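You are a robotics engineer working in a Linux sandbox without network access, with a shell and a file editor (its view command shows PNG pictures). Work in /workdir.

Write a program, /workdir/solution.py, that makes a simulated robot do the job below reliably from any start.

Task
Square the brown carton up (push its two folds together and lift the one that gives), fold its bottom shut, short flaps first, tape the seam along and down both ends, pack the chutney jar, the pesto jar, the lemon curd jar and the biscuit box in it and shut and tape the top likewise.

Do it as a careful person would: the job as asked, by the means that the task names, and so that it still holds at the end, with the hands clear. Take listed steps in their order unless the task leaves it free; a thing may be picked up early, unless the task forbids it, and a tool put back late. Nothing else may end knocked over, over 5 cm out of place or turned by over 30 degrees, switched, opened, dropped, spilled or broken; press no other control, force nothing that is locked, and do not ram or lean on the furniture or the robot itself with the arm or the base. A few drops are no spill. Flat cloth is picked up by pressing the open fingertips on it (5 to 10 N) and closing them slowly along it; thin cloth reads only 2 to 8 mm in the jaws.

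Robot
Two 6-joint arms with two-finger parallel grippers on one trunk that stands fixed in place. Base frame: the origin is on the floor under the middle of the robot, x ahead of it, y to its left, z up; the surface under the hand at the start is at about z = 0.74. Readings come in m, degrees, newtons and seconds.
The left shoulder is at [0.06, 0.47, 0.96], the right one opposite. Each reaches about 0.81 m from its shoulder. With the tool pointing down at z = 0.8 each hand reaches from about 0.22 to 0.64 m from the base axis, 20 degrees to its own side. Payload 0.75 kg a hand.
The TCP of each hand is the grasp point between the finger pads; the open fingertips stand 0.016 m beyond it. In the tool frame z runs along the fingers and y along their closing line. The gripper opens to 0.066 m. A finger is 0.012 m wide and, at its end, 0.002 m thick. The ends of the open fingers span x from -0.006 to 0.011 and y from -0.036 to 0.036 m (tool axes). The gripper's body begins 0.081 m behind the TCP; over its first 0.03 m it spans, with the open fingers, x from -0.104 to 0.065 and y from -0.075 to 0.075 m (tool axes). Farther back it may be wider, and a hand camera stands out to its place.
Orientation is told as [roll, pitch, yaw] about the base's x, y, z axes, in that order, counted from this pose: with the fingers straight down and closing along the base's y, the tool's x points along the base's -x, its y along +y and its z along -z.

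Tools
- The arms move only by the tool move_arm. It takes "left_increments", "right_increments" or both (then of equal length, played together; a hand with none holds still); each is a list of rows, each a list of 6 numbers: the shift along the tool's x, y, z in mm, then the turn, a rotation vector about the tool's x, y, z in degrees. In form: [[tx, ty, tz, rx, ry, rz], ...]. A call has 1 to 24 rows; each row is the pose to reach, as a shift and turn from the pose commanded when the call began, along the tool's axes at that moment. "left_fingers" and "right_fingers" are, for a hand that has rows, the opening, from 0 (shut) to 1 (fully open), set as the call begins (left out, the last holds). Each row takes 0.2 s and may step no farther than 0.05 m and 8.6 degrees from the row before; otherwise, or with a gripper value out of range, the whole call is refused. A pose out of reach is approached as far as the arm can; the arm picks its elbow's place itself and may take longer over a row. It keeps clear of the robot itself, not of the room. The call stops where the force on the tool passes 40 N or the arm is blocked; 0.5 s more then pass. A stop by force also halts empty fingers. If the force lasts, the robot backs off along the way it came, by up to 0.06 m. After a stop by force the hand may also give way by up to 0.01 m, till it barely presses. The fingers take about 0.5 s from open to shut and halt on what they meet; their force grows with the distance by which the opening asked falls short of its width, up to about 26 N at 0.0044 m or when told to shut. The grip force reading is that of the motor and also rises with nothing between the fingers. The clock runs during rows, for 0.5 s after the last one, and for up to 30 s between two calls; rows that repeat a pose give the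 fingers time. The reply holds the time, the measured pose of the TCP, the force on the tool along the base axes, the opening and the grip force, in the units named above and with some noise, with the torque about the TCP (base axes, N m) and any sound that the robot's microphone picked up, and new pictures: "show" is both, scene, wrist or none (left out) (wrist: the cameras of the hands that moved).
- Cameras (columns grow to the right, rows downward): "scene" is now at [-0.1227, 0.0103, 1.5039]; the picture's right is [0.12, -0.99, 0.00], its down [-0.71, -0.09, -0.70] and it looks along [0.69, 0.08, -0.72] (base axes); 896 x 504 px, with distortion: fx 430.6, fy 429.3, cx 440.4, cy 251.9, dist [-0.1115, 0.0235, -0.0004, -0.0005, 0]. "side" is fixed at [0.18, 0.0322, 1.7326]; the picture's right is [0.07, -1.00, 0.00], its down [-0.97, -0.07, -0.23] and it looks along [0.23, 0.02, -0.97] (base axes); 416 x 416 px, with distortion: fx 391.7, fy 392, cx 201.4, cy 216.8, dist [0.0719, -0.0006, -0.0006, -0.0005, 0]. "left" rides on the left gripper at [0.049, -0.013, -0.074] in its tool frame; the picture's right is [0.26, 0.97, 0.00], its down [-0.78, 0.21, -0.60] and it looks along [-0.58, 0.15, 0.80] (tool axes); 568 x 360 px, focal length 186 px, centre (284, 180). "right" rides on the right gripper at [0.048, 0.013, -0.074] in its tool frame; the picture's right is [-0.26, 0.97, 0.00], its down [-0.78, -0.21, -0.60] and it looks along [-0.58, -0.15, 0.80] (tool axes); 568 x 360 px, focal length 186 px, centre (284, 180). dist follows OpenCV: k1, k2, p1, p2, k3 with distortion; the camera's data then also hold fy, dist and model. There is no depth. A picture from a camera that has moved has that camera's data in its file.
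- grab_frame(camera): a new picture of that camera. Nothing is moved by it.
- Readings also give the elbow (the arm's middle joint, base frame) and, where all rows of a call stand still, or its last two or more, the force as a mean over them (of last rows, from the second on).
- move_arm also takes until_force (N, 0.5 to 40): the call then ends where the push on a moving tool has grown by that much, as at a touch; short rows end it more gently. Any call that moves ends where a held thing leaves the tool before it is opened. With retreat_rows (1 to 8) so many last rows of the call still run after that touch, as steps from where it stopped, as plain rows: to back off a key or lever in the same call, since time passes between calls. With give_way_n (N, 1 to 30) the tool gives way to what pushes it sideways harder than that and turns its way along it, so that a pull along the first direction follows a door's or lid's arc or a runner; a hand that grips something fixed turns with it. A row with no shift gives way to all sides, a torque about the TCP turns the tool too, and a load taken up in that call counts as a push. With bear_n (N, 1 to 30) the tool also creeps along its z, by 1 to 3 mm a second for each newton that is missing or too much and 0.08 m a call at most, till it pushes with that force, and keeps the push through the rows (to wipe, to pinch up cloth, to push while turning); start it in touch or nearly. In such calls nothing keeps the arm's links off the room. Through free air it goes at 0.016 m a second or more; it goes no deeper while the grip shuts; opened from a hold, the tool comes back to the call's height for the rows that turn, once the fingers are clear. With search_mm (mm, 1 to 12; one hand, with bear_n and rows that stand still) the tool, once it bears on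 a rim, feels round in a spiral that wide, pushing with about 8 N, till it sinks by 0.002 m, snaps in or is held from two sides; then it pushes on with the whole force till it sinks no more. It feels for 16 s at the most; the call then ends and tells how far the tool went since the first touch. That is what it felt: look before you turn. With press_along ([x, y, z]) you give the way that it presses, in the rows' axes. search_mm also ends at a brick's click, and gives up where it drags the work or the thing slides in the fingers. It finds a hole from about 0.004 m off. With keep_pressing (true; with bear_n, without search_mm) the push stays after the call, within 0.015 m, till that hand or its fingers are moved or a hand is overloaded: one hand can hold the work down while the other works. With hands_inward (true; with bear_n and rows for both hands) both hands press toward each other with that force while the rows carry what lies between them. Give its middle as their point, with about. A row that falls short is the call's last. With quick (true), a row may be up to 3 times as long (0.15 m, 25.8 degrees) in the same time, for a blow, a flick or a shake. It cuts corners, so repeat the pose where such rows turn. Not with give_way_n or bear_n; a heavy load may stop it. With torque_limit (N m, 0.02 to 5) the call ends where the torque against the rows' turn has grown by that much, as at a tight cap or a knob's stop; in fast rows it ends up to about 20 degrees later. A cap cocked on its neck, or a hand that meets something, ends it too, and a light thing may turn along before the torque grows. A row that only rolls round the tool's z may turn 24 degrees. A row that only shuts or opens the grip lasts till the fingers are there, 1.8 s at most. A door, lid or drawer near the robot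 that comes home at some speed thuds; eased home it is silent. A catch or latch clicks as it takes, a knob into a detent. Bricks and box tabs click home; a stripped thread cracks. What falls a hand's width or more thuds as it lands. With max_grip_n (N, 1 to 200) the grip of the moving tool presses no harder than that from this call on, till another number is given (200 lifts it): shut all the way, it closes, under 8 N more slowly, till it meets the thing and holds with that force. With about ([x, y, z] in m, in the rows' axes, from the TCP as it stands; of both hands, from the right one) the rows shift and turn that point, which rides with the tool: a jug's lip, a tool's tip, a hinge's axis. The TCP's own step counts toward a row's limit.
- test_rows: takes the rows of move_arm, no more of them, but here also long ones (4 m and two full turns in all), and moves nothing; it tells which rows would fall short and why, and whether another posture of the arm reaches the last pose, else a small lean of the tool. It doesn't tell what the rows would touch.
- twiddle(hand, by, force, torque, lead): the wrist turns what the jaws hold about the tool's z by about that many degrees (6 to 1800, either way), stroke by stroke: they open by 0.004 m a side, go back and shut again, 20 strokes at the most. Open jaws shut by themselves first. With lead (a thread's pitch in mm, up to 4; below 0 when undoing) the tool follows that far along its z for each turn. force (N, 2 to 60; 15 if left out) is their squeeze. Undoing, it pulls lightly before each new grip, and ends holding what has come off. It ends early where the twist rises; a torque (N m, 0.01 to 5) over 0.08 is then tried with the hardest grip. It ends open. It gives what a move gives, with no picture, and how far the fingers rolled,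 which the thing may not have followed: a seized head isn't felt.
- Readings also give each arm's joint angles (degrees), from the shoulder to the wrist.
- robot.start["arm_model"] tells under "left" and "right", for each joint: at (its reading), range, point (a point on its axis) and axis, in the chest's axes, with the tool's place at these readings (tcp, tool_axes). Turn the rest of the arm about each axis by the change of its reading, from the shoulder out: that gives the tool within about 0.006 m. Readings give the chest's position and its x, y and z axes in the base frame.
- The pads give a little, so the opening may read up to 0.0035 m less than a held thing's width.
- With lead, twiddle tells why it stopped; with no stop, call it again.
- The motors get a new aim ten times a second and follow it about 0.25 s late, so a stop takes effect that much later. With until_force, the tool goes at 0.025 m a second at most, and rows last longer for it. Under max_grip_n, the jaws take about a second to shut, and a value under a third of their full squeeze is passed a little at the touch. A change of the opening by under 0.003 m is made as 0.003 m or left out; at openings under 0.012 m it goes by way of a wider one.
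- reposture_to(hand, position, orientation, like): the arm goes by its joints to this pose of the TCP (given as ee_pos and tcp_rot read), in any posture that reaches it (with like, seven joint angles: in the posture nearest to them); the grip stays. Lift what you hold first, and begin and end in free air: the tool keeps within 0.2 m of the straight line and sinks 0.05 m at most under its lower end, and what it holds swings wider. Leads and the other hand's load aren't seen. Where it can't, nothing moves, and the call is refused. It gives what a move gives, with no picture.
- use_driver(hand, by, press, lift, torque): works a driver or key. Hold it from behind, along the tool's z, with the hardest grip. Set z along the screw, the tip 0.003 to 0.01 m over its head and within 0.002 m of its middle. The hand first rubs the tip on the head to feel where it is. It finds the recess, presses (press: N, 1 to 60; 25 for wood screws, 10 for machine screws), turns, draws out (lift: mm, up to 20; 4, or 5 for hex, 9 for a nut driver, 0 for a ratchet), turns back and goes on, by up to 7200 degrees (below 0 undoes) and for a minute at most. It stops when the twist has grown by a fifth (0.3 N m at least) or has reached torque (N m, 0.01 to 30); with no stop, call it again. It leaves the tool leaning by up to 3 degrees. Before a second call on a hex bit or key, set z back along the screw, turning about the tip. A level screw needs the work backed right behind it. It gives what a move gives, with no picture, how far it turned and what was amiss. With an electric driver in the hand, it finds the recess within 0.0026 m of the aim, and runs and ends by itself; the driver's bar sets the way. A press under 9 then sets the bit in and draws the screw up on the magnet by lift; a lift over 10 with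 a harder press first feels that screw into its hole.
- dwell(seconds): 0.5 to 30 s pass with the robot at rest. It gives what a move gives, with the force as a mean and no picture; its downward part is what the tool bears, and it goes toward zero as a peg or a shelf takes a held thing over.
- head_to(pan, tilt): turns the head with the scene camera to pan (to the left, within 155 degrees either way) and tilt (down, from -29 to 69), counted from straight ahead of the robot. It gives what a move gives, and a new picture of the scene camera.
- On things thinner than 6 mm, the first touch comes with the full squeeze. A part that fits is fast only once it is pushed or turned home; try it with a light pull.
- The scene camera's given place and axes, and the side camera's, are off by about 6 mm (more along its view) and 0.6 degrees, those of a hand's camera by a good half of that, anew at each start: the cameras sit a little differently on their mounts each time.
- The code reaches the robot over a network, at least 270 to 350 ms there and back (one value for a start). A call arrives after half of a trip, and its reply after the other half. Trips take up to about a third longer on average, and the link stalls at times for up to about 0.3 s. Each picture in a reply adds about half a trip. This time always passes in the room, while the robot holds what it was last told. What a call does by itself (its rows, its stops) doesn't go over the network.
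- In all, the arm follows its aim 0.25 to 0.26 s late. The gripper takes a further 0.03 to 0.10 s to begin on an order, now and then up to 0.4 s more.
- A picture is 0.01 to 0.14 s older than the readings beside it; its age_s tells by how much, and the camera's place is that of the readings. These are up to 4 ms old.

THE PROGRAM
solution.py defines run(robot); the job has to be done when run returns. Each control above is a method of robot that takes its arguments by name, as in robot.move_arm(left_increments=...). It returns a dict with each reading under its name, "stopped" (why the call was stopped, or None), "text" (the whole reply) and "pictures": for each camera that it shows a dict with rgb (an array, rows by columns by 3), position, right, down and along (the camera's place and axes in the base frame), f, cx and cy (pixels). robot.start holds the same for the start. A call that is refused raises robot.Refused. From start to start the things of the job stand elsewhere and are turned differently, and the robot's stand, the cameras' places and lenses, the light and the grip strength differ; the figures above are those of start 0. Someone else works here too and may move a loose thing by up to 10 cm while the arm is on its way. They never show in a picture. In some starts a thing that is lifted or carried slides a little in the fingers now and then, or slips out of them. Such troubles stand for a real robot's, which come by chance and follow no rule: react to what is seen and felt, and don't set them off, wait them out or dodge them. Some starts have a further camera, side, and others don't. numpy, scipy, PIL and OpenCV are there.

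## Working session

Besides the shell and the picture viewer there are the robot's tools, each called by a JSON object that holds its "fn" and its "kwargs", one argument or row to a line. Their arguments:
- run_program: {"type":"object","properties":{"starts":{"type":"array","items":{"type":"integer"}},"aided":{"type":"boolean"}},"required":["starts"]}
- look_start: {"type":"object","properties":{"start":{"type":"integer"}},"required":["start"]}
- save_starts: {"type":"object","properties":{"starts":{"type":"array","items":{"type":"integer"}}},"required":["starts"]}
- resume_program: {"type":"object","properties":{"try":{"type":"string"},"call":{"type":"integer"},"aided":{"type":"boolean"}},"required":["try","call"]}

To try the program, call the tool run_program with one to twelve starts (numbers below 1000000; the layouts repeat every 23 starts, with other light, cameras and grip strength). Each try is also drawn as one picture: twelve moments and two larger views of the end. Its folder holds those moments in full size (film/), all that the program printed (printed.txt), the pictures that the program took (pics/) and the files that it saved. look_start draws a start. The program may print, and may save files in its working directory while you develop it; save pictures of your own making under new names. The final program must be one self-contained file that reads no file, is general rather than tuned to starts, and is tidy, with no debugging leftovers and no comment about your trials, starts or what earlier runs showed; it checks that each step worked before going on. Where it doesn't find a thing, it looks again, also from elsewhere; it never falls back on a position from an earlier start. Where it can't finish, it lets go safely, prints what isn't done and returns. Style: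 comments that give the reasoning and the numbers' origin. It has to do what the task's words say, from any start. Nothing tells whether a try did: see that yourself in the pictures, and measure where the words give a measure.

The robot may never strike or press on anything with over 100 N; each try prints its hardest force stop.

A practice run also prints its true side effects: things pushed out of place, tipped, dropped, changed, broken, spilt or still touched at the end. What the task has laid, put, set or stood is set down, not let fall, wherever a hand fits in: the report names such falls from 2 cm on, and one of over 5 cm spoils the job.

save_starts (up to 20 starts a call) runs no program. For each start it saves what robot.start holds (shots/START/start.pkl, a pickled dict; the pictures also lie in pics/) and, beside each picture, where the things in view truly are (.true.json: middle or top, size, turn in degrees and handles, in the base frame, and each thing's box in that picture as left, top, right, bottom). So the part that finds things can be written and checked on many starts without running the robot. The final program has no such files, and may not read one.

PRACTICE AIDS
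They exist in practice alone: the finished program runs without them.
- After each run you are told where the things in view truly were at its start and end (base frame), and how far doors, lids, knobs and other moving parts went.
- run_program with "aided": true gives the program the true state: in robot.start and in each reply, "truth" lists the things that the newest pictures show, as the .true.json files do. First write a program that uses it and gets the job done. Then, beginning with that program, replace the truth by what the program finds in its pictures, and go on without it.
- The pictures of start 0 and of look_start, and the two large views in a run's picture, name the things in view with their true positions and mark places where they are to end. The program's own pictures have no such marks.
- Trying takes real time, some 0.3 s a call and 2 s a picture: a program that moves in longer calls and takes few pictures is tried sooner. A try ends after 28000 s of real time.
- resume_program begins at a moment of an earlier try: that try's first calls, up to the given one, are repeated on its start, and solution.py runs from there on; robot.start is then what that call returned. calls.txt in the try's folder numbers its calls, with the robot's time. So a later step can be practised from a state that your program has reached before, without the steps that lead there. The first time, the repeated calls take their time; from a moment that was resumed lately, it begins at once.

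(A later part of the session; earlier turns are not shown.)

{"fn": "run_program", "kwargs": {
  "starts": [52,57,62,48,47,10,5,22],
  "aided": true
}}

```text
start 52: the program ran to its end; ended at 2090 s after 1138 calls; force stops 0; side effects: none; picture: runs/117_start52/film.png
truly, at the start (base frame, m): brown carton middle [0.491, -0.074, 0.742], turned -82.0 degrees; chutney jar middle [0.434, 0.15, 0.778], turned -102.0 degrees; brown carton inside top [0.447, -0.081, 0.818], turned -82.0 degrees; pesto jar middle [0.514, 0.145, 0.778], turned -93.0 degrees; lemon curd jar middle [0.594, 0.14, 0.778], turned -84.0 degrees; biscuit box middle [0.673, 0.135, 0.774], turned -94.0 degrees; brown carton left bottom flap middle [0.404, -0.062, 0.748], turned to 0.0 degrees (shut 90.0, open 0.0); brown carton front bottom flap middle [0.403, -0.087, 0.742], turned to 0.0 degrees (shut 90.0, open 0.0); brown carton left wall middle [0.488, -0.05, 0.748], turned to 2.0 degrees (shut 90.0, open 0.0); brown carton back bottom flap middle [0.425, -0.236, 0.751], turned to 0.0 degrees (shut 90.0, open 0.0); brown carton back wall middle [0.513, -0.223, 0.751], turned to 178.0 degrees (shut 90.0, open 0.0); pantry tray middle [0.562, 0.142, 0.746], turned -94.0 degrees; brown carton left top flap middle [0.572, -0.037, 0.748], turned to 0.0 degrees (shut 90.0, open 0.0); brown carton front top flap middle [0.579, -0.061, 0.742], turned to 0.0 degrees (shut 90.0, open 0.0); brown carton back top flap middle [0.601, -0.21, 0.751], turned to 0.0 degrees (shut 90.0, open 0.0); yellow napkin middle [0.521, 0.499, 0.742], its own corners [[0.7, 0.323, 0.74], [0.7, 0.677, 0.74], [0.34, 0.673, 0.74], [0.34, 0.324, 0.74]], 100% lying open
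truly, at the end (base frame, m): brown carton middle [0.397, -0.051, 0.792], turned -31.0 degrees; chutney jar middle [0.423, -0.139, 0.782], turned -140.0 degrees; brown carton inside top [0.358, -0.117, 0.748], turned -31.0 degrees; pesto jar middle [0.355, -0.161, 0.78], turned 166.0 degrees; lemon curd jar middle [0.296, -0.124, 0.782], turned 174.0 degrees; biscuit box middle [0.363, -0.086, 0.777], turned -120.0 degrees; brown carton back top flap middle [0.344, -0.154, 0.843], turned to 90.2 degrees (shut 90.0, open 0.0); brown carton right top flap middle [0.415, -0.153, 0.839], turned to 90.0 degrees (shut 90.0, open 0.0); brown carton back wall middle [0.325, -0.187, 0.792], turned to 92.6 degrees (shut 90.0, open 0.0); brown carton left top flap middle [0.307, -0.085, 0.839], turned to 90.0 degrees (shut 90.0, open 0.0); brown carton front top flap middle [0.378, -0.084, 0.843], turned to 90.3 degrees (shut 90.0, open 0.0); brown carton left wall middle [0.273, -0.067, 0.792], turned to 87.4 degrees (shut 90.0, open 0.0); brown carton back bottom flap middle [0.344, -0.154, 0.742], turned to 90.0 degrees (shut 90.0, open 0.0); brown carton left bottom flap middle [0.307, -0.085, 0.745], turned to 89.7 degrees (shut 90.0, open 0.0); brown carton front bottom flap middle [0.378, -0.084, 0.742], turned to 90.0 degrees (shut 90.0, open 0.0); pantry tray middle [0.562, 0.142, 0.746], turned -94.0 degrees
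truly, parts that move: brown carton left bottom flap turns from 90 (shut) to 0 (open) degrees: 0 at the start, -1.6 to 97 on the way, 89.7 at the end; brown carton front bottom flap turns from 90 (shut) to 0 (open) degrees: 0 at the start, -34.7 to 90.3 on the way, 90 at the end; brown carton left wall turns from 90 (shut) to 0 (open) degrees: 2 at the start, 2 to 135 on the way, 87.4 at the end; brown carton back bottom flap turns from 90 (shut) to 0 (open) degrees: 0 at the start, -12.6 to 90.3 on the way, 90 at the end; brown carton back wall turns from 90 (shut) to 0 (open) degrees: 178 at the start, 45 to 178 on the way, 92.6 at the end; brown carton left top flap turns from 90 (shut) to 0 (open) degrees: 0 at the start, -31.5 to 107 on the way, 90 at the end; brown carton front top flap turns from 90 (shut) to 0 (open) degrees: 0 at the start, -45.4 to 90.3 on the way, 90.3 at the end; brown carton back top flap turns from 90 (shut) to 0 (open) degrees: 0 at the start, -46.5 to 90.3 on the way, 90.2 at the end
While shutting and taping the top: the tape does not cover the seam and both ends.
While shutting and taping the top: the tape does not cover the seam and both ends.
While shutting and taping the top: the tape does not cover the seam and both ends.
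While shutting and taping the top: the tape does not cover the seam and both ends.
NOT DONE shutting and taping the top

start 57: the program ran to its end; ended at 347 s after 198 calls; force stops 0; side effects: none; picture: runs/117_start57/film.png
truly, at the start (base frame, m): brown carton middle [0.383, -0.242, 0.742], turned -79.0 degrees; chutney jar middle [0.519, 0.029, 0.778], turned 49.0 degrees; brown carton inside top [0.339, -0.25, 0.818], turned -79.0 degrees; pesto jar middle [0.452, 0.073, 0.778], turned 58.0 degrees; lemon curd jar middle [0.385, 0.117, 0.778], turned 67.0 degrees; biscuit box middle [0.319, 0.161, 0.774], turned 57.0 degrees; pantry tray middle [0.412, 0.1, 0.746], turned 57.0 degrees; brown carton back wall middle [0.41, -0.389, 0.751], turned to 178.0 degrees (shut 90.0, open 0.0); brown carton back top flap middle [0.498, -0.373, 0.751], turned to 0.0 degrees (shut 90.0, open 0.0); brown carton back bottom flap middle [0.323, -0.406, 0.751], turned to 0.0 degrees (shut 90.0, open 0.0); brown carton left wall middle [0.378, -0.217, 0.748], turned to 2.0 degrees (shut 90.0, open 0.0); brown carton front top flap middle [0.47, -0.226, 0.742], turned to 0.0 degrees (shut 90.0, open 0.0); brown carton left top flap middle [0.462, -0.202, 0.748], turned to 0.0 degrees (shut 90.0, open 0.0); brown carton front bottom flap middle [0.296, -0.258, 0.742], turned to 0.0 degrees (shut 90.0, open 0.0); brown carton left bottom flap middle [0.295, -0.233, 0.748], turned to 0.0 degrees (shut 90.0, open 0.0); red tape gun middle [0.468, -0.591, 0.769], turned 21.0 degrees
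truly, at the end (base frame, m): brown carton middle [0.365, -0.15, 0.742], turned -73.0 degrees; chutney jar middle [0.52, 0.031, 0.778], turned 49.0 degrees; brown carton inside top [0.322, -0.163, 0.818], turned -73.0 degrees; pesto jar middle [0.453, 0.075, 0.778], turned 58.0 degrees; lemon curd jar middle [0.386, 0.119, 0.778], turned 67.0 degrees; biscuit box middle [0.319, 0.162, 0.774], turned 57.0 degrees; brown carton back bottom flap middle [0.32, -0.303, 0.816], turned to 0.0 degrees (shut 90.0, open 0.0); brown carton back wall middle [0.404, -0.276, 0.816], turned to 152.2 degrees (shut 90.0, open 0.0); brown carton left bottom flap middle [0.273, -0.142, 0.78], turned to 0.3 degrees (shut 90.0, open 0.0); brown carton back top flap middle [0.489, -0.25, 0.816], turned to 0.0 degrees (shut 90.0, open 0.0); brown carton left wall middle [0.354, -0.117, 0.78], turned to 27.8 degrees (shut 90.0, open 0.0); brown carton front bottom flap middle [0.28, -0.176, 0.742], turned to 0.0 degrees (shut 90.0, open 0.0); brown carton left top flap middle [0.435, -0.091, 0.78], turned to 0.0 degrees (shut 90.0, open 0.0); pantry tray middle [0.413, 0.101, 0.746], turned 57.0 degrees; brown carton front top flap middle [0.449, -0.123, 0.742], turned to 0.0 degrees (shut 90.0, open 0.0); yellow napkin middle [0.421, 0.449, 0.742], its own corners [[0.6, 0.273, 0.74], [0.601, 0.626, 0.74], [0.24, 0.623, 0.74], [0.24, 0.274, 0.74]], 100% lying open
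truly, parts that move: brown carton back wall turns from 90 (shut) to 0 (open) degrees: 178 at the start, 95.4 to 178 on the way, 152.2 at the end; brown carton back top flap turns from 90 (shut) to 0 (open) degrees: 0 at the start, 0 to 0 on the way, 0 at the end; brown carton back bottom flap turns from 90 (shut) to 0 (open) degrees: 0 at the start, 0 to 0 on the way, 0 at the end; brown carton left wall turns from 90 (shut) to 0 (open) degrees: 2 at the start, 2 to 84.6 on the way, 27.8 at the end; brown carton front top flap turns from 90 (shut) to 0 (open) degrees: 0 at the start, 0 to 0 on the way, 0 at the end; brown carton left top flap turns from 90 (shut) to 0 (open) degrees: 0 at the start, 0 to 0 on the way, 0 at the end; brown carton front bottom flap turns from 90 (shut) to 0 (open) degrees: 0 at the start, 0 to 0 on the way, 0 at the end; brown carton left bottom flap turns from 90 (shut) to 0 (open) degrees: 0 at the start, 0 to 0.4 on the way, 0.3 at the end
While squaring the carton up: out of reach.
While squaring the carton up: out of reach.
While squaring the carton up: out of reach.
While squaring the carton up: out of reach.
NOT DONE squaring the carton up

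start 62: the program ran to its end; ended at 541 s after 330 calls; force stops 0; side effects: none; picture: runs/117_start62/film.png
truly, at the start (base frame, m): chutney jar middle [0.663, 0.129, 0.778], turned 78.0 degrees; brown carton inside top [0.489, -0.097, 0.818], turned -125.0 degrees; pesto jar middle [0.583, 0.135, 0.778], turned 87.0 degrees; lemon curd jar middle [0.503, 0.141, 0.778], turned 96.0 degrees; biscuit box middle [0.423, 0.148, 0.774], turned 86.0 degrees; brown carton back bottom flap middle [0.367, -0.194, 0.751], turned to 0.0 degrees (shut 90.0, open 0.0); brown carton back wall middle [0.44, -0.245, 0.751], turned to 178.0 degrees (shut 90.0, open 0.0); brown carton front bottom flap middle [0.453, -0.071, 0.742], turned to 0.0 degrees (shut 90.0, open 0.0); brown carton left bottom flap middle [0.471, -0.053, 0.748], turned to 0.0 degrees (shut 90.0, open 0.0); pantry tray middle [0.535, 0.139, 0.746], turned 86.0 degrees; brown carton left wall middle [0.54, -0.102, 0.748], turned to 2.0 degrees (shut 90.0, open 0.0); brown carton back top flap middle [0.513, -0.296, 0.751], turned to 0.0 degrees (shut 90.0, open 0.0); brown carton front top flap middle [0.599, -0.173, 0.742], turned to 0.0 degrees (shut 90.0, open 0.0); brown carton left top flap middle [0.61, -0.15, 0.748], turned to 0.0 degrees (shut 90.0, open 0.0); red tape gun middle [0.487, -0.469, 0.769], turned 12.0 degrees; yellow napkin middle [0.521, 0.499, 0.742], its own corners [[0.7, 0.323, 0.74], [0.701, 0.676, 0.74], [0.34, 0.673, 0.74], [0.34, 0.324, 0.74]], 100% lying open
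truly, at the end (base frame, m): brown carton middle [0.427, -0.065, 0.866], turned 141.0 degrees; chutney jar middle [0.663, 0.129, 0.778], turned 78.0 degrees; brown carton inside top [0.379, -0.125, 0.911], turned 141.0 degrees; pesto jar middle [0.583, 0.135, 0.778], turned 87.0 degrees; lemon curd jar middle [0.503, 0.141, 0.778], turned 96.0 degrees; biscuit box middle [0.423, 0.148, 0.774], turned 86.0 degrees; brown carton back bottom flap middle [0.326, -0.184, 0.955], turned to -4.2 degrees (shut 90.0, open 0.0); brown carton left bottom flap middle [0.43, -0.165, 0.928], turned to 66.5 degrees (shut 90.0, open 0.0); brown carton back wall middle [0.328, -0.182, 0.866], turned to 91.7 degrees (shut 90.0, open 0.0); brown carton front bottom flap middle [0.426, -0.066, 0.955], turned to 2.8 degrees (shut 90.0, open 0.0); brown carton left wall middle [0.457, -0.187, 0.866], turned to 88.3 degrees (shut 90.0, open 0.0); brown carton back top flap middle [0.328, -0.182, 0.778], turned to 0.7 degrees (shut 90.0, open 0.0); brown carton left top flap middle [0.457, -0.188, 0.782], turned to -1.3 degrees (shut 90.0, open 0.0); brown carton front top flap middle [0.427, -0.065, 0.778], turned to 0.3 degrees (shut 90.0, open 0.0); red tape gun middle [0.487, -0.469, 0.769], turned 12.0 degrees; pantry tray middle [0.535, 0.139, 0.746], turned 86.0 degrees
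truly, parts that move: brown carton back bottom flap turns from 90 (shut) to 0 (open) degrees: 0 at the start, -13.1 to 0.5 on the way, -4.2 at the end; brown carton back wall turns from 90 (shut) to 0 (open) degrees: 178 at the start, 45 to 178 on the way, 91.7 at the end; brown carton front bottom flap turns from 90 (shut) to 0 (open) degrees: 0 at the start, -34.7 to 23.9 on the way, 2.8 at the end; brown carton left bottom flap turns from 90 (shut) to 0 (open) degrees: 0 at the start, -1.7 to 97.7 on the way, 66.5 at the end; brown carton left wall turns from 90 (shut) to 0 (open) degrees: 2 at the start, 2 to 135 on the way, 88.3 at the end; brown carton back top flap turns from 90 (shut) to 0 (open) degrees: 0 at the start, -1.6 to 12.1 on the way, 0.7 at the end; brown carton front top flap turns from 90 (shut) to 0 (open) degrees: 0 at the start, -2.6 to 2.4 on the way, 0.3 at the end; brown carton left top flap turns from 90 (shut) to 0 (open) degrees: 0 at the start, -1.3 to 0 on the way, -1.3 at the end
While shutting and taping the bottom: the left flap jams, and the carton slides.
While shutting and taping the bottom: the left arm cannot reach [0.467 0.007 1.016].
While shutting and taping the bottom: the left arm cannot reach [0.475 0.003 1.02 ].
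While shutting and taping the bottom: the left arm cannot reach [ 0.48  -0.001  1.02 ].
NOT DONE shutting and taping the bottom

start 48: the program ran to its end; ended at 1531 s after 876 calls; force stops 0; side effects: none; picture: runs/117_start48/film.png
truly, at the start (base frame, m): brown carton middle [0.429, -0.182, 0.742], turned -73.0 degrees; chutney jar middle [0.392, 0.156, 0.778], turned -81.0 degrees; brown carton inside top [0.386, -0.195, 0.818], turned -73.0 degrees; pesto jar middle [0.468, 0.179, 0.778], turned -72.0 degrees; lemon curd jar middle [0.545, 0.202, 0.778], turned -63.0 degrees; biscuit box middle [0.622, 0.225, 0.774], turned -73.0 degrees; brown carton left bottom flap middle [0.34, -0.183, 0.748], turned to 0.0 degrees (shut 90.0, open 0.0); brown carton front bottom flap middle [0.344, -0.208, 0.742], turned to 0.0 degrees (shut 90.0, open 0.0); brown carton left wall middle [0.421, -0.158, 0.748], turned to 2.0 degrees (shut 90.0, open 0.0); brown carton left top flap middle [0.502, -0.132, 0.748], turned to 0.0 degrees (shut 90.0, open 0.0); brown carton front top flap middle [0.513, -0.155, 0.742], turned to 0.0 degrees (shut 90.0, open 0.0); brown carton back bottom flap middle [0.389, -0.351, 0.751], turned to 0.0 degrees (shut 90.0, open 0.0); brown carton back wall middle [0.473, -0.325, 0.751], turned to 178.0 degrees (shut 90.0, open 0.0); brown carton back top flap middle [0.558, -0.298, 0.751], turned to 0.0 degrees (shut 90.0, open 0.0); yellow napkin middle [0.471, 0.499, 0.742], its own corners [[0.65, 0.323, 0.74], [0.651, 0.676, 0.74], [0.29, 0.673, 0.74], [0.29, 0.324, 0.74]], 100% lying open
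truly, at the end (base frame, m): brown carton middle [0.378, -0.052, 0.792], turned -32.0 degrees; chutney jar middle [0.401, -0.139, 0.782], turned -116.0 degrees; brown carton inside top [0.337, -0.117, 0.748], turned -32.0 degrees; pesto jar middle [0.339, -0.159, 0.781], turned -174.0 degrees; lemon curd jar middle [0.272, -0.122, 0.782], turned -170.0 degrees; biscuit box middle [0.342, -0.084, 0.776], turned -120.0 degrees; brown carton back top flap middle [0.322, -0.153, 0.843], turned to 90.2 degrees (shut 90.0, open 0.0); brown carton right top flap middle [0.393, -0.154, 0.839], turned to 90.0 degrees (shut 90.0, open 0.0); brown carton back wall middle [0.302, -0.186, 0.792], turned to 92.6 degrees (shut 90.0, open 0.0); brown carton left top flap middle [0.287, -0.084, 0.839], turned to 90.0 degrees (shut 90.0, open 0.0); brown carton front top flap middle [0.358, -0.085, 0.843], turned to 90.3 degrees (shut 90.0, open 0.0); brown carton right wall middle [0.426, -0.173, 0.792], turned to 87.4 degrees (shut 90.0, open 0.0); brown carton left wall middle [0.254, -0.065, 0.792], turned to 87.4 degrees (shut 90.0, open 0.0); brown carton back bottom flap middle [0.322, -0.153, 0.742], turned to 90.0 degrees (shut 90.0, open 0.0); brown carton left bottom flap middle [0.287, -0.084, 0.745], turned to 89.7 degrees (shut 90.0, open 0.0); brown carton front bottom flap middle [0.358, -0.085, 0.742], turned to 90.0 degrees (shut 90.0, open 0.0)
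truly, parts that move: brown carton left bottom flap turns from 90 (shut) to 0 (open) degrees: 0 at the start, -0.8 to 97.9 on the way, 89.7 at the end; brown carton front bottom flap turns from 90 (shut) to 0 (open) degrees: 0 at the start, -34.6 to 90.3 on the way, 90 at the end; brown carton left wall turns from 90 (shut) to 0 (open) degrees: 2 at the start, 2 to 135 on the way, 87.4 at the end; brown carton left top flap turns from 90 (shut) to 0 (open) degrees: 0 at the start, -31 to 106.9 on the way, 90 at the end; brown carton front top flap turns from 90 (shut) to 0 (open) degrees: 0 at the start, -50.4 to 90.3 on the way, 90.3 at the end; brown carton back bottom flap turns from 90 (shut) to 0 (open) degrees: 0 at the start, -12.2 to 90.3 on the way, 90 at the end; brown carton back wall turns from 90 (shut) to 0 (open) degrees: 178 at the start, 45 to 178 on the way, 92.6 at the end; brown carton back top flap turns from 90 (shut) to 0 (open) degrees: 0 at the start, -52.7 to 90.4 on the way, 90.2 at the end
ALL DONE

start 47: the program crashed; ended at 1023 s after 551 calls; force stops 1, the hardest at 40 N; side effects: biscuit box is still touched; pesto jar is still touched; picture: runs/117_start47/film.png
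truly, at the start (base frame, m): brown carton middle [0.42, -0.156, 0.742], turned -81.0 degrees; chutney jar middle [0.479, 0.147, 0.778], turned -77.0 degrees; brown carton inside top [0.376, -0.163, 0.818], turned -81.0 degrees; pesto jar middle [0.554, 0.175, 0.778], turned -68.0 degrees; lemon curd jar middle [0.629, 0.203, 0.778], turned -59.0 degrees; biscuit box middle [0.704, 0.231, 0.774], turned -69.0 degrees; brown carton left bottom flap middle [0.332, -0.145, 0.748], turned to 0.0 degrees (shut 90.0, open 0.0); brown carton front bottom flap middle [0.333, -0.171, 0.742], turned to 0.0 degrees (shut 90.0, open 0.0); brown carton left wall middle [0.416, -0.131, 0.748], turned to 2.0 degrees (shut 90.0, open 0.0); brown carton left top flap middle [0.5, -0.117, 0.748], turned to 0.0 degrees (shut 90.0, open 0.0); brown carton front top flap middle [0.508, -0.142, 0.742], turned to 0.0 degrees (shut 90.0, open 0.0); brown carton back bottom flap middle [0.357, -0.319, 0.751], turned to 0.0 degrees (shut 90.0, open 0.0); brown carton back wall middle [0.445, -0.304, 0.751], turned to 178.0 degrees (shut 90.0, open 0.0); brown carton back top flap middle [0.533, -0.289, 0.751], turned to 0.0 degrees (shut 90.0, open 0.0); yellow napkin middle [0.471, 0.499, 0.742], its own corners [[0.65, 0.323, 0.74], [0.651, 0.676, 0.74], [0.29, 0.673, 0.74], [0.29, 0.324, 0.74]], 100% lying open
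truly, at the end (base frame, m): brown carton middle [0.369, 0.021, 0.792], turned -21.0 degrees; chutney jar middle [0.407, -0.06, 0.782], turned -109.0 degrees; brown carton inside top [0.342, -0.05, 0.748], turned -21.0 degrees; pesto jar middle [0.347, -0.094, 0.781], turned -165.0 degrees; lemon curd jar middle [0.277, -0.067, 0.782], turned -159.0 degrees; biscuit box middle [0.339, -0.015, 0.777], turned -110.0 degrees; brown carton front bottom flap middle [0.356, -0.014, 0.742], turned to 90.0 degrees (shut 90.0, open 0.0); brown carton left bottom flap middle [0.286, -0.027, 0.745], turned to 89.7 degrees (shut 90.0, open 0.0); brown carton left wall middle [0.25, -0.015, 0.792], turned to 87.4 degrees (shut 90.0, open 0.0); brown carton back bottom flap middle [0.334, -0.089, 0.742], turned to 90.0 degrees (shut 90.0, open 0.0); brown carton right bottom flap middle [0.403, -0.076, 0.745], turned to 89.7 degrees (shut 90.0, open 0.0); brown carton front top flap middle [0.375, 0.036, 0.878], turned to -24.5 degrees (shut 90.0, open 0.0); brown carton back wall middle [0.32, -0.124, 0.792], turned to 92.6 degrees (shut 90.0, open 0.0); brown carton right wall middle [0.44, -0.088, 0.792], turned to 87.4 degrees (shut 90.0, open 0.0); brown carton left top flap middle [0.236, -0.01, 0.874], turned to -22.3 degrees (shut 90.0, open 0.0); brown carton back top flap middle [0.314, -0.139, 0.878], turned to -24.8 degrees (shut 90.0, open 0.0)
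truly, parts that move: brown carton left bottom flap turns from 90 (shut) to 0 (open) degrees: 0 at the start, -2.5 to 97.3 on the way, 89.7 at the end; brown carton front bottom flap turns from 90 (shut) to 0 (open) degrees: 0 at the start, -33.9 to 90.3 on the way, 90 at the end; brown carton left wall turns from 90 (shut) to 0 (open) degrees: 2 at the start, 2 to 135 on the way, 87.4 at the end; brown carton left top flap turns from 90 (shut) to 0 (open) degrees: 0 at the start, -28.1 to 0.1 on the way, -22.3 at the end; brown carton front top flap turns from 90 (shut) to 0 (open) degrees: 0 at the start, -52.4 to 5.5 on the way, -24.5 at the end; brown carton back bottom flap turns from 90 (shut) to 0 (open) degrees: 0 at the start, -14.3 to 90.3 on the way, 90 at the end; brown carton back wall turns from 90 (shut) to 0 (open) degrees: 178 at the start, 45 to 178 on the way, 92.6 at the end; brown carton back top flap turns from 90 (shut) to 0 (open) degrees: 0 at the start, -53.1 to 5.5 on the way, -24.8 at the end
While packing: stopped in row 1 (left hand): the force on the tool passed its limit at 40 N.
CRASH PicklingError("Can't pickle <class '<run_path>.Thing'>: import of module '<run_path>' failed")
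Traceback (most recent call last):
  File "solution.py", line 2365, in run
    job.mark('end'); job.peek('end')
    ~~~~~~~~^^^^^^^
  File "solution.py", line 2299, in mark
    s.hist[tag]=pickle.dumps(dict(n=b.n,T=b.T,own=own,errors=s.eyes.errors,left=b.left.__dict__,right=b.right.__dict__))
                ~~~~~~~~~~~~^^^^^^^^^^^^^^^^^^^^^^^^^^^^^^^^^^^^^^^^^^^^^^^^^^^^^^^^^^^^^^^^^^^^^^^^^^^^^^^^^^^^^^^^^^^^
_pickle.PicklingError: Can't pickle <class '<run_path>.Thing'>: import of module '<run_path>' failed

start 10: the program ran to its end; ended at 542 s after 322 calls; force stops 0; side effects: none; picture: runs/117_start10/film.png
truly, at the start (base frame, m): brown carton middle [0.502, -0.125, 0.742], turned -86.0 degrees; chutney jar middle [0.419, 0.081, 0.778], turned -93.0 degrees; brown carton inside top [0.458, -0.129, 0.818], turned -86.0 degrees; pesto jar middle [0.498, 0.088, 0.778], turned -84.0 degrees; lemon curd jar middle [0.578, 0.096, 0.778], turned -75.0 degrees; biscuit box middle [0.658, 0.103, 0.774], turned -85.0 degrees; brown carton back bottom flap middle [0.425, -0.281, 0.751], turned to 0.0 degrees (shut 90.0, open 0.0); brown carton front bottom flap middle [0.414, -0.132, 0.742], turned to 0.0 degrees (shut 90.0, open 0.0); brown carton left bottom flap middle [0.416, -0.107, 0.748], turned to 0.0 degrees (shut 90.0, open 0.0); brown carton back wall middle [0.513, -0.275, 0.751], turned to 178.0 degrees (shut 90.0, open 0.0); brown carton left wall middle [0.5, -0.1, 0.748], turned to 2.0 degrees (shut 90.0, open 0.0); brown carton back top flap middle [0.602, -0.268, 0.751], turned to 0.0 degrees (shut 90.0, open 0.0); brown carton left top flap middle [0.585, -0.094, 0.748], turned to 0.0 degrees (shut 90.0, open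 0.0); brown carton front top flap middle [0.591, -0.119, 0.742], turned to 0.0 degrees (shut 90.0, open 0.0); yellow napkin middle [0.521, 0.449, 0.742], its own corners [[0.7, 0.273, 0.74], [0.701, 0.626, 0.74], [0.34, 0.623, 0.74], [0.34, 0.274, 0.74]], 100% lying open; pantry tray middle [0.546, 0.093, 0.746], turned -85.0 degrees
truly, at the end (base frame, m): brown carton middle [0.442, -0.084, 0.866], turned 146.0 degrees; chutney jar middle [0.419, 0.081, 0.778], turned -93.0 degrees; brown carton inside top [0.399, -0.147, 0.911], turned 146.0 degrees; pesto jar middle [0.498, 0.088, 0.778], turned -84.0 degrees; lemon curd jar middle [0.578, 0.096, 0.778], turned -75.0 degrees; biscuit box middle [0.658, 0.103, 0.774], turned -85.0 degrees; brown carton back bottom flap middle [0.345, -0.209, 0.955], turned to -6.5 degrees (shut 90.0, open 0.0); brown carton right bottom flap middle [0.339, -0.108, 0.929], turned to 65.7 degrees (shut 90.0, open 0.0); brown carton back wall middle [0.348, -0.206, 0.866], turned to 93.5 degrees (shut 90.0, open 0.0); brown carton left bottom flap middle [0.454, -0.183, 0.934], turned to 57.3 degrees (shut 90.0, open 0.0); brown carton front bottom flap middle [0.446, -0.078, 0.955], turned to -11.3 degrees (shut 90.0, open 0.0); brown carton left wall middle [0.479, -0.203, 0.866], turned to 86.5 degrees (shut 90.0, open 0.0); brown carton back top flap middle [0.348, -0.205, 0.778], turned to 1.0 degrees (shut 90.0, open 0.0); brown carton left top flap middle [0.479, -0.203, 0.782], turned to -1.1 degrees (shut 90.0, open 0.0); brown carton front top flap middle [0.442, -0.084, 0.778], turned to 0.8 degrees (shut 90.0, open 0.0); yellow napkin middle [0.521, 0.449, 0.742], its own corners [[0.7, 0.273, 0.74], [0.701, 0.626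, 0.74], [0.34, 0.623, 0.74], [0.34, 0.274, 0.74]], 100% lying open
truly, parts that move: brown carton back bottom flap turns from 90 (shut) to 0 (open) degrees: 0 at the start, -19.8 to 0 on the way, -6.5 at the end; brown carton front bottom flap turns from 90 (shut) to 0 (open) degrees: 0 at the start, -33.8 to 1.1 on the way, -11.3 at the end; brown carton left bottom flap turns from 90 (shut) to 0 (open) degrees: 0 at the start, -0.6 to 96.7 on the way, 57.3 at the end; brown carton back wall turns from 90 (shut) to 0 (open) degrees: 178 at the start, 45 to 178 on the way, 93.5 at the end; brown carton left wall turns from 90 (shut) to 0 (open) degrees: 2 at the start, 2 to 135 on the way, 86.5 at the end; brown carton back top flap turns from 90 (shut) to 0 (open) degrees: 0 at the start, -1 to 9.8 on the way, 1 at the end; brown carton left top flap turns from 90 (shut) to 0 (open) degrees: 0 at the start, -1.2 to 0 on the way, -1.1 at the end; brown carton front top flap turns from 90 (shut) to 0 (open) degrees: 0 at the start, -3.3 to 2 on the way, 0.8 at the end
While shutting and taping the bottom: the short flaps jam.
While shutting and taping the bottom: the left arm cannot reach [ 0.47  -0.009  1.019].
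While shutting and taping the bottom: the left arm cannot reach [ 0.485 -0.012  1.019].
While shutting and taping the bottom: the left arm cannot reach [ 0.489 -0.013  1.018].
NOT DONE shutting and taping the bottom

start 5: the program ran to its end; ended at 1648 s after 1015 calls; force stops 0; side effects: none; picture: runs/117_start5/film.png
truly, at the start (base frame, m): brown carton middle [0.365, -0.046, 0.742], turned -101.0 degrees; chutney jar middle [0.648, 0.282, 0.778], turned 98.0 degrees; brown carton inside top [0.322, -0.037, 0.818], turned -101.0 degrees; pesto jar middle [0.571, 0.26, 0.778], turned 107.0 degrees; lemon curd jar middle [0.494, 0.237, 0.778], turned 116.0 degrees; biscuit box middle [0.418, 0.215, 0.774], turned 106.0 degrees; brown carton left bottom flap middle [0.287, -0.004, 0.748], turned to 0.0 degrees (shut 90.0, open 0.0); brown carton front bottom flap middle [0.278, -0.028, 0.742], turned to 0.0 degrees (shut 90.0, open 0.0); brown carton left wall middle [0.37, -0.021, 0.748], turned to 2.0 degrees (shut 90.0, open 0.0); brown carton back bottom flap middle [0.249, -0.175, 0.751], turned to 0.0 degrees (shut 90.0, open 0.0); brown carton back wall middle [0.336, -0.193, 0.751], turned to 178.0 degrees (shut 90.0, open 0.0); brown carton left top flap middle [0.454, -0.038, 0.748], turned to 0.0 degrees (shut 90.0, open 0.0); brown carton front top flap middle [0.452, -0.063, 0.742], turned to 0.0 degrees (shut 90.0, open 0.0); pantry tray middle [0.525, 0.246, 0.746], turned 106.0 degrees; brown carton back top flap middle [0.423, -0.21, 0.751], turned to 0.0 degrees (shut 90.0, open 0.0)
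truly, at the end (base frame, m): chutney jar middle [0.263, -0.118, 0.782], turned -20.0 degrees; brown carton inside top [0.328, -0.117, 0.748], turned -33.0 degrees; pesto jar middle [0.327, -0.156, 0.781], turned -10.0 degrees; lemon curd jar middle [0.392, -0.143, 0.782], turned 65.0 degrees; biscuit box middle [0.334, -0.081, 0.777], turned 59.0 degrees; brown carton back top flap middle [0.312, -0.153, 0.843], turned to 90.2 degrees (shut 90.0, open 0.0); brown carton right top flap middle [0.383, -0.155, 0.839], turned to 90.0 degrees (shut 90.0, open 0.0); brown carton back wall middle [0.292, -0.185, 0.792], turned to 92.5 degrees (shut 90.0, open 0.0); brown carton left top flap middle [0.278, -0.083, 0.839], turned to 90.0 degrees (shut 90.0, open 0.0); brown carton front top flap middle [0.349, -0.085, 0.843], turned to 90.3 degrees (shut 90.0, open 0.0); brown carton left wall middle [0.245, -0.064, 0.792], turned to 87.5 degrees (shut 90.0, open 0.0); brown carton back bottom flap middle [0.312, -0.153, 0.742], turned to 90.0 degrees (shut 90.0, open 0.0); red tape gun middle [0.39, -0.421, 0.769], turned -8.0 degrees; brown carton left bottom flap middle [0.278, -0.083, 0.745], turned to 89.7 degrees (shut 90.0, open 0.0); brown carton front bottom flap middle [0.349, -0.085, 0.742], turned to 90.0 degrees (shut 90.0, open 0.0); pantry tray middle [0.525, 0.246, 0.746], turned 106.0 degrees
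truly, parts that move: brown carton left bottom flap turns from 90 (shut) to 0 (open) degrees: 0 at the start, -1.7 to 94.8 on the way, 89.7 at the end; brown carton front bottom flap turns from 90 (shut) to 0 (open) degrees: 0 at the start, -38.6 to 90.3 on the way, 90 at the end; brown carton left wall turns from 90 (shut) to 0 (open) degrees: 2 at the start, 2 to 135 on the way, 87.5 at the end; brown carton back bottom flap turns from 90 (shut) to 0 (open) degrees: 0 at the start, -12.9 to 90.3 on the way, 90 at the end; brown carton back wall turns from 90 (shut) to 0 (open) degrees: 178 at the start, 45 to 178 on the way, 92.5 at the end; brown carton left top flap turns from 90 (shut) to 0 (open) degrees: 0 at the start, -30.9 to 107.7 on the way, 90 at the end; brown carton front top flap turns from 90 (shut) to 0 (open) degrees: 0 at the start, -47.9 to 90.3 on the way, 90.3 at the end; brown carton back top flap turns from 90 (shut) to 0 (open) degrees: 0 at the start, -50 to 90.3 on the way, 90.2 at the end
While squaring the carton up: the carton does not pop open.
ALL DONE

start 22: the program ran to its end; ended at 765 s after 427 calls; force stops 0; side effects: none; picture: runs/117_start22/film.png
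truly, at the start (base frame, m): chutney jar middle [0.396, 0.125, 0.778], turned -95.0 degrees; brown carton inside top [0.454, -0.12, 0.818], turned -115.0 degrees; pesto jar middle [0.476, 0.128, 0.778], turned -86.0 degrees; lemon curd jar middle [0.556, 0.132, 0.778], turned -77.0 degrees; biscuit box middle [0.636, 0.136, 0.774], turned -87.0 degrees; brown carton back bottom flap middle [0.349, -0.237, 0.751], turned to 0.0 degrees (shut 90.0, open 0.0); pantry tray middle [0.524, 0.131, 0.746], turned -87.0 degrees; brown carton front bottom flap middle [0.414, -0.102, 0.742], turned to 0.0 degrees (shut 90.0, open 0.0); brown carton left bottom flap middle [0.428, -0.08, 0.748], turned to 0.0 degrees (shut 90.0, open 0.0); brown carton back wall middle [0.43, -0.275, 0.751], turned to 178.0 degrees (shut 90.0, open 0.0); brown carton left wall middle [0.505, -0.117, 0.748], turned to 2.0 degrees (shut 90.0, open 0.0)
truly, at the end (base frame, m): brown carton middle [0.638, -0.142, 0.866], turned 138.0 degrees; chutney jar middle [0.396, 0.125, 0.778], turned -95.0 degrees; brown carton inside top [0.587, -0.199, 0.911], turned 138.0 degrees; pesto jar middle [0.476, 0.128, 0.778], turned -86.0 degrees; lemon curd jar middle [0.556, 0.132, 0.778], turned -77.0 degrees; biscuit box middle [0.636, 0.136, 0.774], turned -87.0 degrees; brown carton back bottom flap middle [0.556, -0.223, 0.917], turned to 90.2 degrees (shut 90.0, open 0.0); brown carton right bottom flap middle [0.536, -0.155, 0.913], turned to 90.0 degrees (shut 90.0, open 0.0); brown carton back wall middle [0.53, -0.251, 0.866], turned to 92.5 degrees (shut 90.0, open 0.0); brown carton right wall middle [0.509, -0.128, 0.866], turned to 87.5 degrees (shut 90.0, open 0.0); brown carton front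 bottom flap middle [0.612, -0.17, 0.917], turned to 90.3 degrees (shut 90.0, open 0.0); brown carton left bottom flap middle [0.632, -0.238, 0.913], turned to 90.0 degrees (shut 90.0, open 0.0); brown carton back top flap middle [0.53, -0.251, 0.778], turned to 0.3 degrees (shut 90.0, open 0.0); brown carton right top flap middle [0.509, -0.129, 0.782], turned to 1.0 degrees (shut 90.0, open 0.0); brown carton left wall middle [0.66, -0.265, 0.866], turned to 87.5 degrees (shut 90.0, open 0.0); pantry tray middle [0.524, 0.131, 0.746], turned -87.0 degrees
truly, parts that move: brown carton back bottom flap turns from 90 (shut) to 0 (open) degrees: 0 at the start, -13.8 to 90.3 on the way, 90.2 at the end; brown carton front bottom flap turns from 90 (shut) to 0 (open) degrees: 0 at the start, -35.2 to 90.3 on the way, 90.3 at the end; brown carton left bottom flap turns from 90 (shut) to 0 (open) degrees: 0 at the start, -1.5 to 96.8 on the way, 90 at the end; brown carton back wall turns from 90 (shut) to 0 (open) degrees: 178 at the start, 45 to 178 on the way, 92.5 at the end; brown carton left wall turns from 90 (shut) to 0 (open) degrees: 2 at the start, 2 to 135 on the way, 87.5 at the end; brown carton back top flap turns from 90 (shut) to 0 (open) degrees: 0 at the start, -2 to 4.2 on the way, 0.3 at the end; brown carton front top flap turns from 90 (shut) to 0 (open) degrees: 0 at the start, -1.4 to 5.7 on the way, 1.5 at the end; brown carton left top flap turns from 90 (shut) to 0 (open) degrees: 0 at the start, -1.3 to 0 on the way, -0.3 at the end
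While turning the carton upright: the left arm cannot reach [ 0.638 -0.061  0.978].
While spreading the top flaps: the left arm cannot reach [ 0.608 -0.115  0.961].
While spreading the top flaps: the left arm cannot reach [ 0.608 -0.115  0.96 ].
While spreading the top flaps: the left arm cannot reach [ 0.608 -0.115  0.959].
While spreading the top flaps: the left arm cannot reach [ 0.608 -0.116  0.959].
NOT DONE spreading the top flaps
```

```bash
cd /workdir
W=175 ./L 117 "\*\*|STOPPED"; W=130 ./L 117_start22 "^#(3[0-9][0-9]|4[01][0-9]) "
```

```text
---- 117_start10
** 227 While shutting and taping the bottom: the short flaps jam. seal:1835 fold_flaps:1621 fold_short_flaps:1500 push_short_flaps:1481
** 262 While shutting and taping the bottom: the left arm cannot reach [ 0.47  -0.009  1.019]. seal:1835 fold_flaps:1623 fold_left_flap:1553 travel:346 move:293 aim:194
** 288 While shutting and taping the bottom: the left arm cannot reach [ 0.485 -0.012  1.019]. seal:1835 fold_flaps:1623 fold_left_flap:1553 travel:343 posture:165
** 314 While shutting and taping the bottom: the left arm cannot reach [ 0.489 -0.013  1.018]. seal:1835 fold_flaps:1623 fold_left_flap:1553 travel:343 posture:165
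** 320 NOT DONE shutting and taping the bottom
---- 117_start22
** 388 While turning the carton upright: the left arm cannot reach [ 0.638 -0.061  0.978]. turn_over:1870 travel:343 posture:165
** 395 While spreading the top flaps: the left arm cannot reach [ 0.608 -0.115  0.961]. spread_flaps:1924 take_both:1903 take_flaps:1420 travel:343 posture:165
** 403 While spreading the top flaps: the left arm cannot reach [ 0.608 -0.115  0.96 ]. spread_flaps:1924 take_both:1903 take_flaps:1420 travel:343 posture:165
** 411 While spreading the top flaps: the left arm cannot reach [ 0.608 -0.115  0.959]. spread_flaps:1924 take_both:1903 take_flaps:1420 travel:343 posture:165
** 419 While spreading the top flaps: the left arm cannot reach [ 0.608 -0.116  0.959]. spread_flaps:1924 take_both:1903 take_flaps:1420 travel:343 posture:165
** 425 NOT DONE spreading the top flaps
---- 117_start47
STOPPED 551 stopped in row 1 (left hand): the force on the tool passed its limit at 40 N (the readings are from after the  put_in:2101
** 551 While packing: stopped in row 1 (left hand): the force on the tool passed its limit at 40 N. pack:2124 pack_next:2119 put_in:2101 grip:339 move:294 send:320
** 551 CRASH PicklingError("Can't pickle <class '<run_path>.Thing'>: import of module '<run_path>' failed") see_through:2196 mark:2299
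---- 117_start48
** 874 ALL DONE
---- 117_start5
STOPPED 114 stopped in row 3 (right hand): the arm was blocked (hand on something outside); the commanded pose is now the  pop_open:1205
STOPPED 162 stopped in row 3 (right hand): the arm was blocked (hand on something outside); the commanded pose is now the  pop_open:1205
STOPPED 210 stopped in row 3 (right hand): the arm was blocked (hand on something outside); the commanded pose is now the  pop_open:1205
STOPPED 257 stopped in row 3 (right hand): the arm was blocked (hand on something outside); the commanded pose is now the  pop_open:1205
STOPPED 304 stopped in row 3 (right hand): the arm was blocked (hand on something outside); the commanded pose is now the  pop_open:1205
STOPPED 351 stopped in row 3 (right hand): the arm was blocked (hand on something outside); the commanded pose is now the  pop_open:1205
** 354 While squaring the carton up: the carton does not pop open. square_up:1366 open_tube:1236
** 1013 ALL DONE
---- 117_start52
** 731 While shutting and taping the top: the tape does not cover the seam and both ends. seal:1837
** 863 While shutting and taping the top: the tape does not cover the seam and both ends. seal:1837
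** 997 While shutting and taping the top: the tape does not cover the seam and both ends. seal:1837
** 1131 While shutting and taping the top: the tape does not cover the seam and both ends. seal:1837
** 1136 NOT DONE shutting and taping the top
---- 117_start57
** 151 While squaring the carton up: out of reach. square_up:1367 lift_tube:1269 place:335 move:294 send:320
** 164 While squaring the carton up: out of reach. square_up:1367 lift_tube:1269 place:335 move:294 send:320
** 177 While squaring the carton up: out of reach. square_up:1367 lift_tube:1269 place:335 move:294 send:320
** 190 While squaring the carton up: out of reach. square_up:1367 lift_tube:1269 place:335 move:294 send:320
** 196 NOT DONE squaring the carton up
---- 117_start62
** 244 While shutting and taping the bottom: the left flap jams, and the carton slides. seal:1835 fold_flaps:1623 fold_left_flap:1558
** 270 While shutting and taping the bottom: the left arm cannot reach [0.467 0.007 1.016]. seal:1835 fold_flaps:1623 fold_left_flap:1553 travel:346 move:293 aim:194
** 296 While shutting and taping the bottom: the left arm cannot reach [0.475 0.003 1.02 ]. seal:1835 fold_flaps:1623 fold_left_flap:1553 travel:343 posture:165
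** 322 While shutting and taping the bottom: the left arm cannot reach [ 0.48  -0.001  1.02 ]. seal:1835 fold_flaps:1623 fold_left_flap:1553 travel:343 posture:165
** 328 NOT DONE shutting and taping the bottom
15:31
---- 117_start22
#321 seat None dz None hi 84 85 84 tool(-1 3 3) seat 48.4 -11.2
#383 check_tape:1815 sh(80) x2 T (584 -197 866) yaw 138 tilt 0 c88 u(90 90 90 90) | d(5 2 -3) r(-0 0 0) c0 u(0 -0 -1 -0)
#388 turn_over:1869 sh(84) T (584 -197 866) yaw 138 tilt 0 c88 u(90 90 90 90) | d(5 2 -3) r(-0 1 0) c0 u(0 -0 -3 -0)
15:31
```

```bash
cd /workdir && cat TT; ./L 117_start22 "==" | tail -12 | tr '\n' ' '; grep -v "^ *T " runs/117_start22/trace.txt | awk '$1>=280 && $1<=384' | wc -l; ./TT 117_start22 283 378 | cut -c1-170
```

```text
#!/bin/bash
# TT run from to : compact tape trace with sounds
python3 - "$@" <<'P'
import sys,re
run,a,b=sys.argv[1],int(sys.argv[2]),int(sys.argv[3])
heard={int(m[1]):m[2] for m in re.finditer(r'\[(\d+)\] heard: ([^\n]*)',open('/workdir/runs/%s/log.txt'%run).read())}
L=open('/workdir/runs/%s/trace.txt'%run).read().split('\n')
for i,l in enumerate(L):
    if not l or l[0]==' ': continue
    n=int(l.split()[0])
    if not a<=n<=b or ' r(' not in l: continue
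    t=L[i+1] if L[i+1].startswith(' ') else ''
    m=re.search(r'T \((\d+ -?\d+) \d+\) yaw (-?\d+).*roller(\(.*?\)) read(\(.*?\)) goal(\(.*?\)) phi (\S+)',t)
    r=l[l.index(' r('):]
    print(n,l.split()[1].split(':')[1][-2:],re.search(r'F\(.*?\) g[\d.]+',r)[0],'lz',re.search(r'lag\(\S+ \S+ (\S+)\)',r)[1],'C %s %s T%s R%s G%s p%s'%m.groups() if m else r[:20],heard.get(n,'').replace('rip','r').replace(', ',''))
P
== let_go call 388 t 684 == turn_over' call 394 t 691 == spread_flaps call 394 t 691 == let_go' call 395 t 697 == spread_flaps' call 402 t 708 == let_go'' call 403 t 715 == spread_flaps'' call 410 t 726 == let_go''' call 411 t 732 == spread_flaps''' call 418 t 744 == let_go'''' call 419 t 750 == end call 425 t 761 15:31 56
283 72 F(2 -1 3) g65.3 lz -1  r(484 -482 801) lag 
284 73 F(-0 0 3) g65.3 lz -0  r(482 -482 750) lag 
285 73 F(1 0 3) g65.3 lz 0  r(482 -484 750) lag 
286 74 F(-2 0 2) g21.8 lz 2  r(480 -484 748) lag 
287 79 F(2 0 -10) g21.8 lz 3  r(521 -478 967) lag 
288 80 F(0 1 -9) g21.8 lz 2  r(521 -479 968) lag 
292 41 F(9 -1 -3) g21.8 lz 73 C 349 -88 146 T(-128 74 50) R(-123 77 51) G(-145 130 20) p150 
294 41 F(11 -0 -2) g21.8 lz 5 C 349 -88 146 T(-147 130 16) R(-145 134 15) G(-145 130 20) p113 
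297 58 F(-13 -0 -4) g21.8 lz 5 C 349 -88 146 T(-144 3 -43) R(-139 3 -43) G(-140 -0 -38) p131 
299 59 F(15 1 -6) g21.8 lz 7 C 349 -88 146 T(-134 5 -44) R(-131 3 -45) G(-130 -0 -38) p131 
301 59 F(15 -0 -6) g21.8 lz 1 C 349 -88 146 T(-135 3 -41) R(-131 2 -40) G(-130 -0 -38) p130 
303 62 F(15 0 -6) g21.8 lz 1 C 349 -88 146 T(-132 4 -40) R(-129 1 -40) G(-128 -0 -38) p131 
305 64 F(18 -3 -4) g21.8 lz -1 C 349 -88 146 T(-116 2 -41) R(-110 1 -38) G(-112 -0 -38) p130 r
307 62 F(-13 -1 -6) g21.8 lz -1 C 349 -88 146 T(-135 3 -23) R(-128 2 -21) G(-128 -0 -21) p130 
309 64 F(19 -2 -6) g21.8 lz 3 C 349 -88 146 T(-117 5 -31) R(-109 2 -26) G(-112 -0 -21) p129 r
311 62 F(-12 -0 -5) g21.8 lz 1 C 349 -88 146 T(-137 4 -7) R(-131 1 -4) G(-128 -0 -2) p129 
313 64 F(18 -2 -4) g21.8 lz 5 C 349 -88 146 T(-115 2 -11) R(-108 -0 -8) G(-112 -0 -2) p129 r
315 67 F(-12 -1 -5) g21.8 lz 1 C 349 -88 146 T(-134 6 -5) R(-127 1 0) G(-125 -0 2) p129 
317 68 F(12 3 -2) g21.8 lz 32 C 349 -88 146 T(-107 5 11) R(-102 1 12) G(-85 -0 24) p106 
319 68 F(0 0 -8) g21.8 lz 5 C 349 -88 146 T(-85 4 20) R(-82 1 19) G(-85 -0 24) p84 
322 70 F(-1 -1 -10) g21.8 lz 4 C 349 -88 146 T(-85 6 22) R(-82 3 21) G(-85 -0 24) p84 
324 70 F(4 2 -5) g21.8 lz 0 C 349 -88 146 T(-90 1 24) R(-85 -2 24) G(-85 -0 24) p83 
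326 72 F(6 4 7) g21.8 lz -5 C 349 -88 146 T(-89 2 13) R(-85 -1 13) G(-85 -0 8) p83 r
328 73 F(1 1 6) g21.8 lz -4 C 349 -88 146 T(-7 1 14) R(-8 -2 12) G(-5 -0 8) p101 r
340 85 F(-1 -3 9) g21.8 lz -39 C 349 -86 145 T(36 3 13) R(32 -0 12) G(94 3 8) p81 rrr
342 85 F(0 -9 1) g21.8 lz -18 C 348 -87 145 T(64 6 12) R(65 0 11) G(94 1 8) p55 r
344 85 F(1 -9 -0) g21.8 lz -0 C 348 -87 145 T(89 8 13) R(88 2 11) G(94 1 8) p46 rr
346 86 F(3 -13 -6) g21.8 lz 5 C 348 -87 145 T(134 10 1) R(133 4 1) G(129 2 10) p34 
348 90 F(5 -14 -4) g21.8 lz 3 C 348 -87 145 T(137 10 -10) R(134 3 -6) G(134 2 0) p18 
350 92 F(-8 17 -7) g21.8 lz 6 C 348 -87 145 T(117 5 -20) R(112 1 -12) G(110 2 -2) p19 r
352 92 F(-4 3 -2) g21.8 lz 4 C 348 -87 145 T(116 7 -22) R(111 1 -14) G(110 2 -7) p19 r
354 92 F(-5 5 0) g21.8 lz 3 C 348 -87 145 T(116 8 -26) R(111 2 -18) G(110 2 -12) p19 
356 92 F(-4 3 -2) g21.8 lz 2 C 348 -87 145 T(116 8 -30) R(111 2 -22) G(110 2 -17) p19 
358 92 F(-5 4 -1) g21.8 lz 3 C 348 -87 145 T(116 6 -35) R(111 2 -28) G(110 2 -22) p19 
360 92 F(-4 4 -0) g21.8 lz 2 C 348 -87 145 T(116 8 -40) R(111 1 -32) G(110 2 -27) p19 
362 92 F(-3 -3 -1) g21.8 lz 4 C 348 -87 145 T(116 8 -48) R(111 2 -40) G(110 2 -32) p19 
364 95 F(-8 16 -7) g21.8 lz 5 C 348 -87 145 T(116 11 -53) R(111 5 -46) G(112 2 -40) p24 
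366 96 F(-3 8 -7) g22.1 lz 8 C 348 -88 145 T(122 8 -52) R(113 4 -49) G(114 1 -40) p59 snap
368 97 F(0 0 -9) g22.1 lz 7 C 349 -88 145 T(155 5 51) R(147 3 53) G(145 1 60) p63 
370 98 F(-2 7 1) g22.1 lz 3 C 349 -88 145 T(152 202 105) R(146 201 106) G(142 201 110) p63 
376 92 F(-2 0 3) g21.8 lz -62  r(531 -160 900) lag 
377 92 F(0 -0 -1) g21.8 lz 2  r(676 -493 854) lag 
378 94 F(2 0 2) g21.8 lz -0  r(483 -482 752) lag 
```

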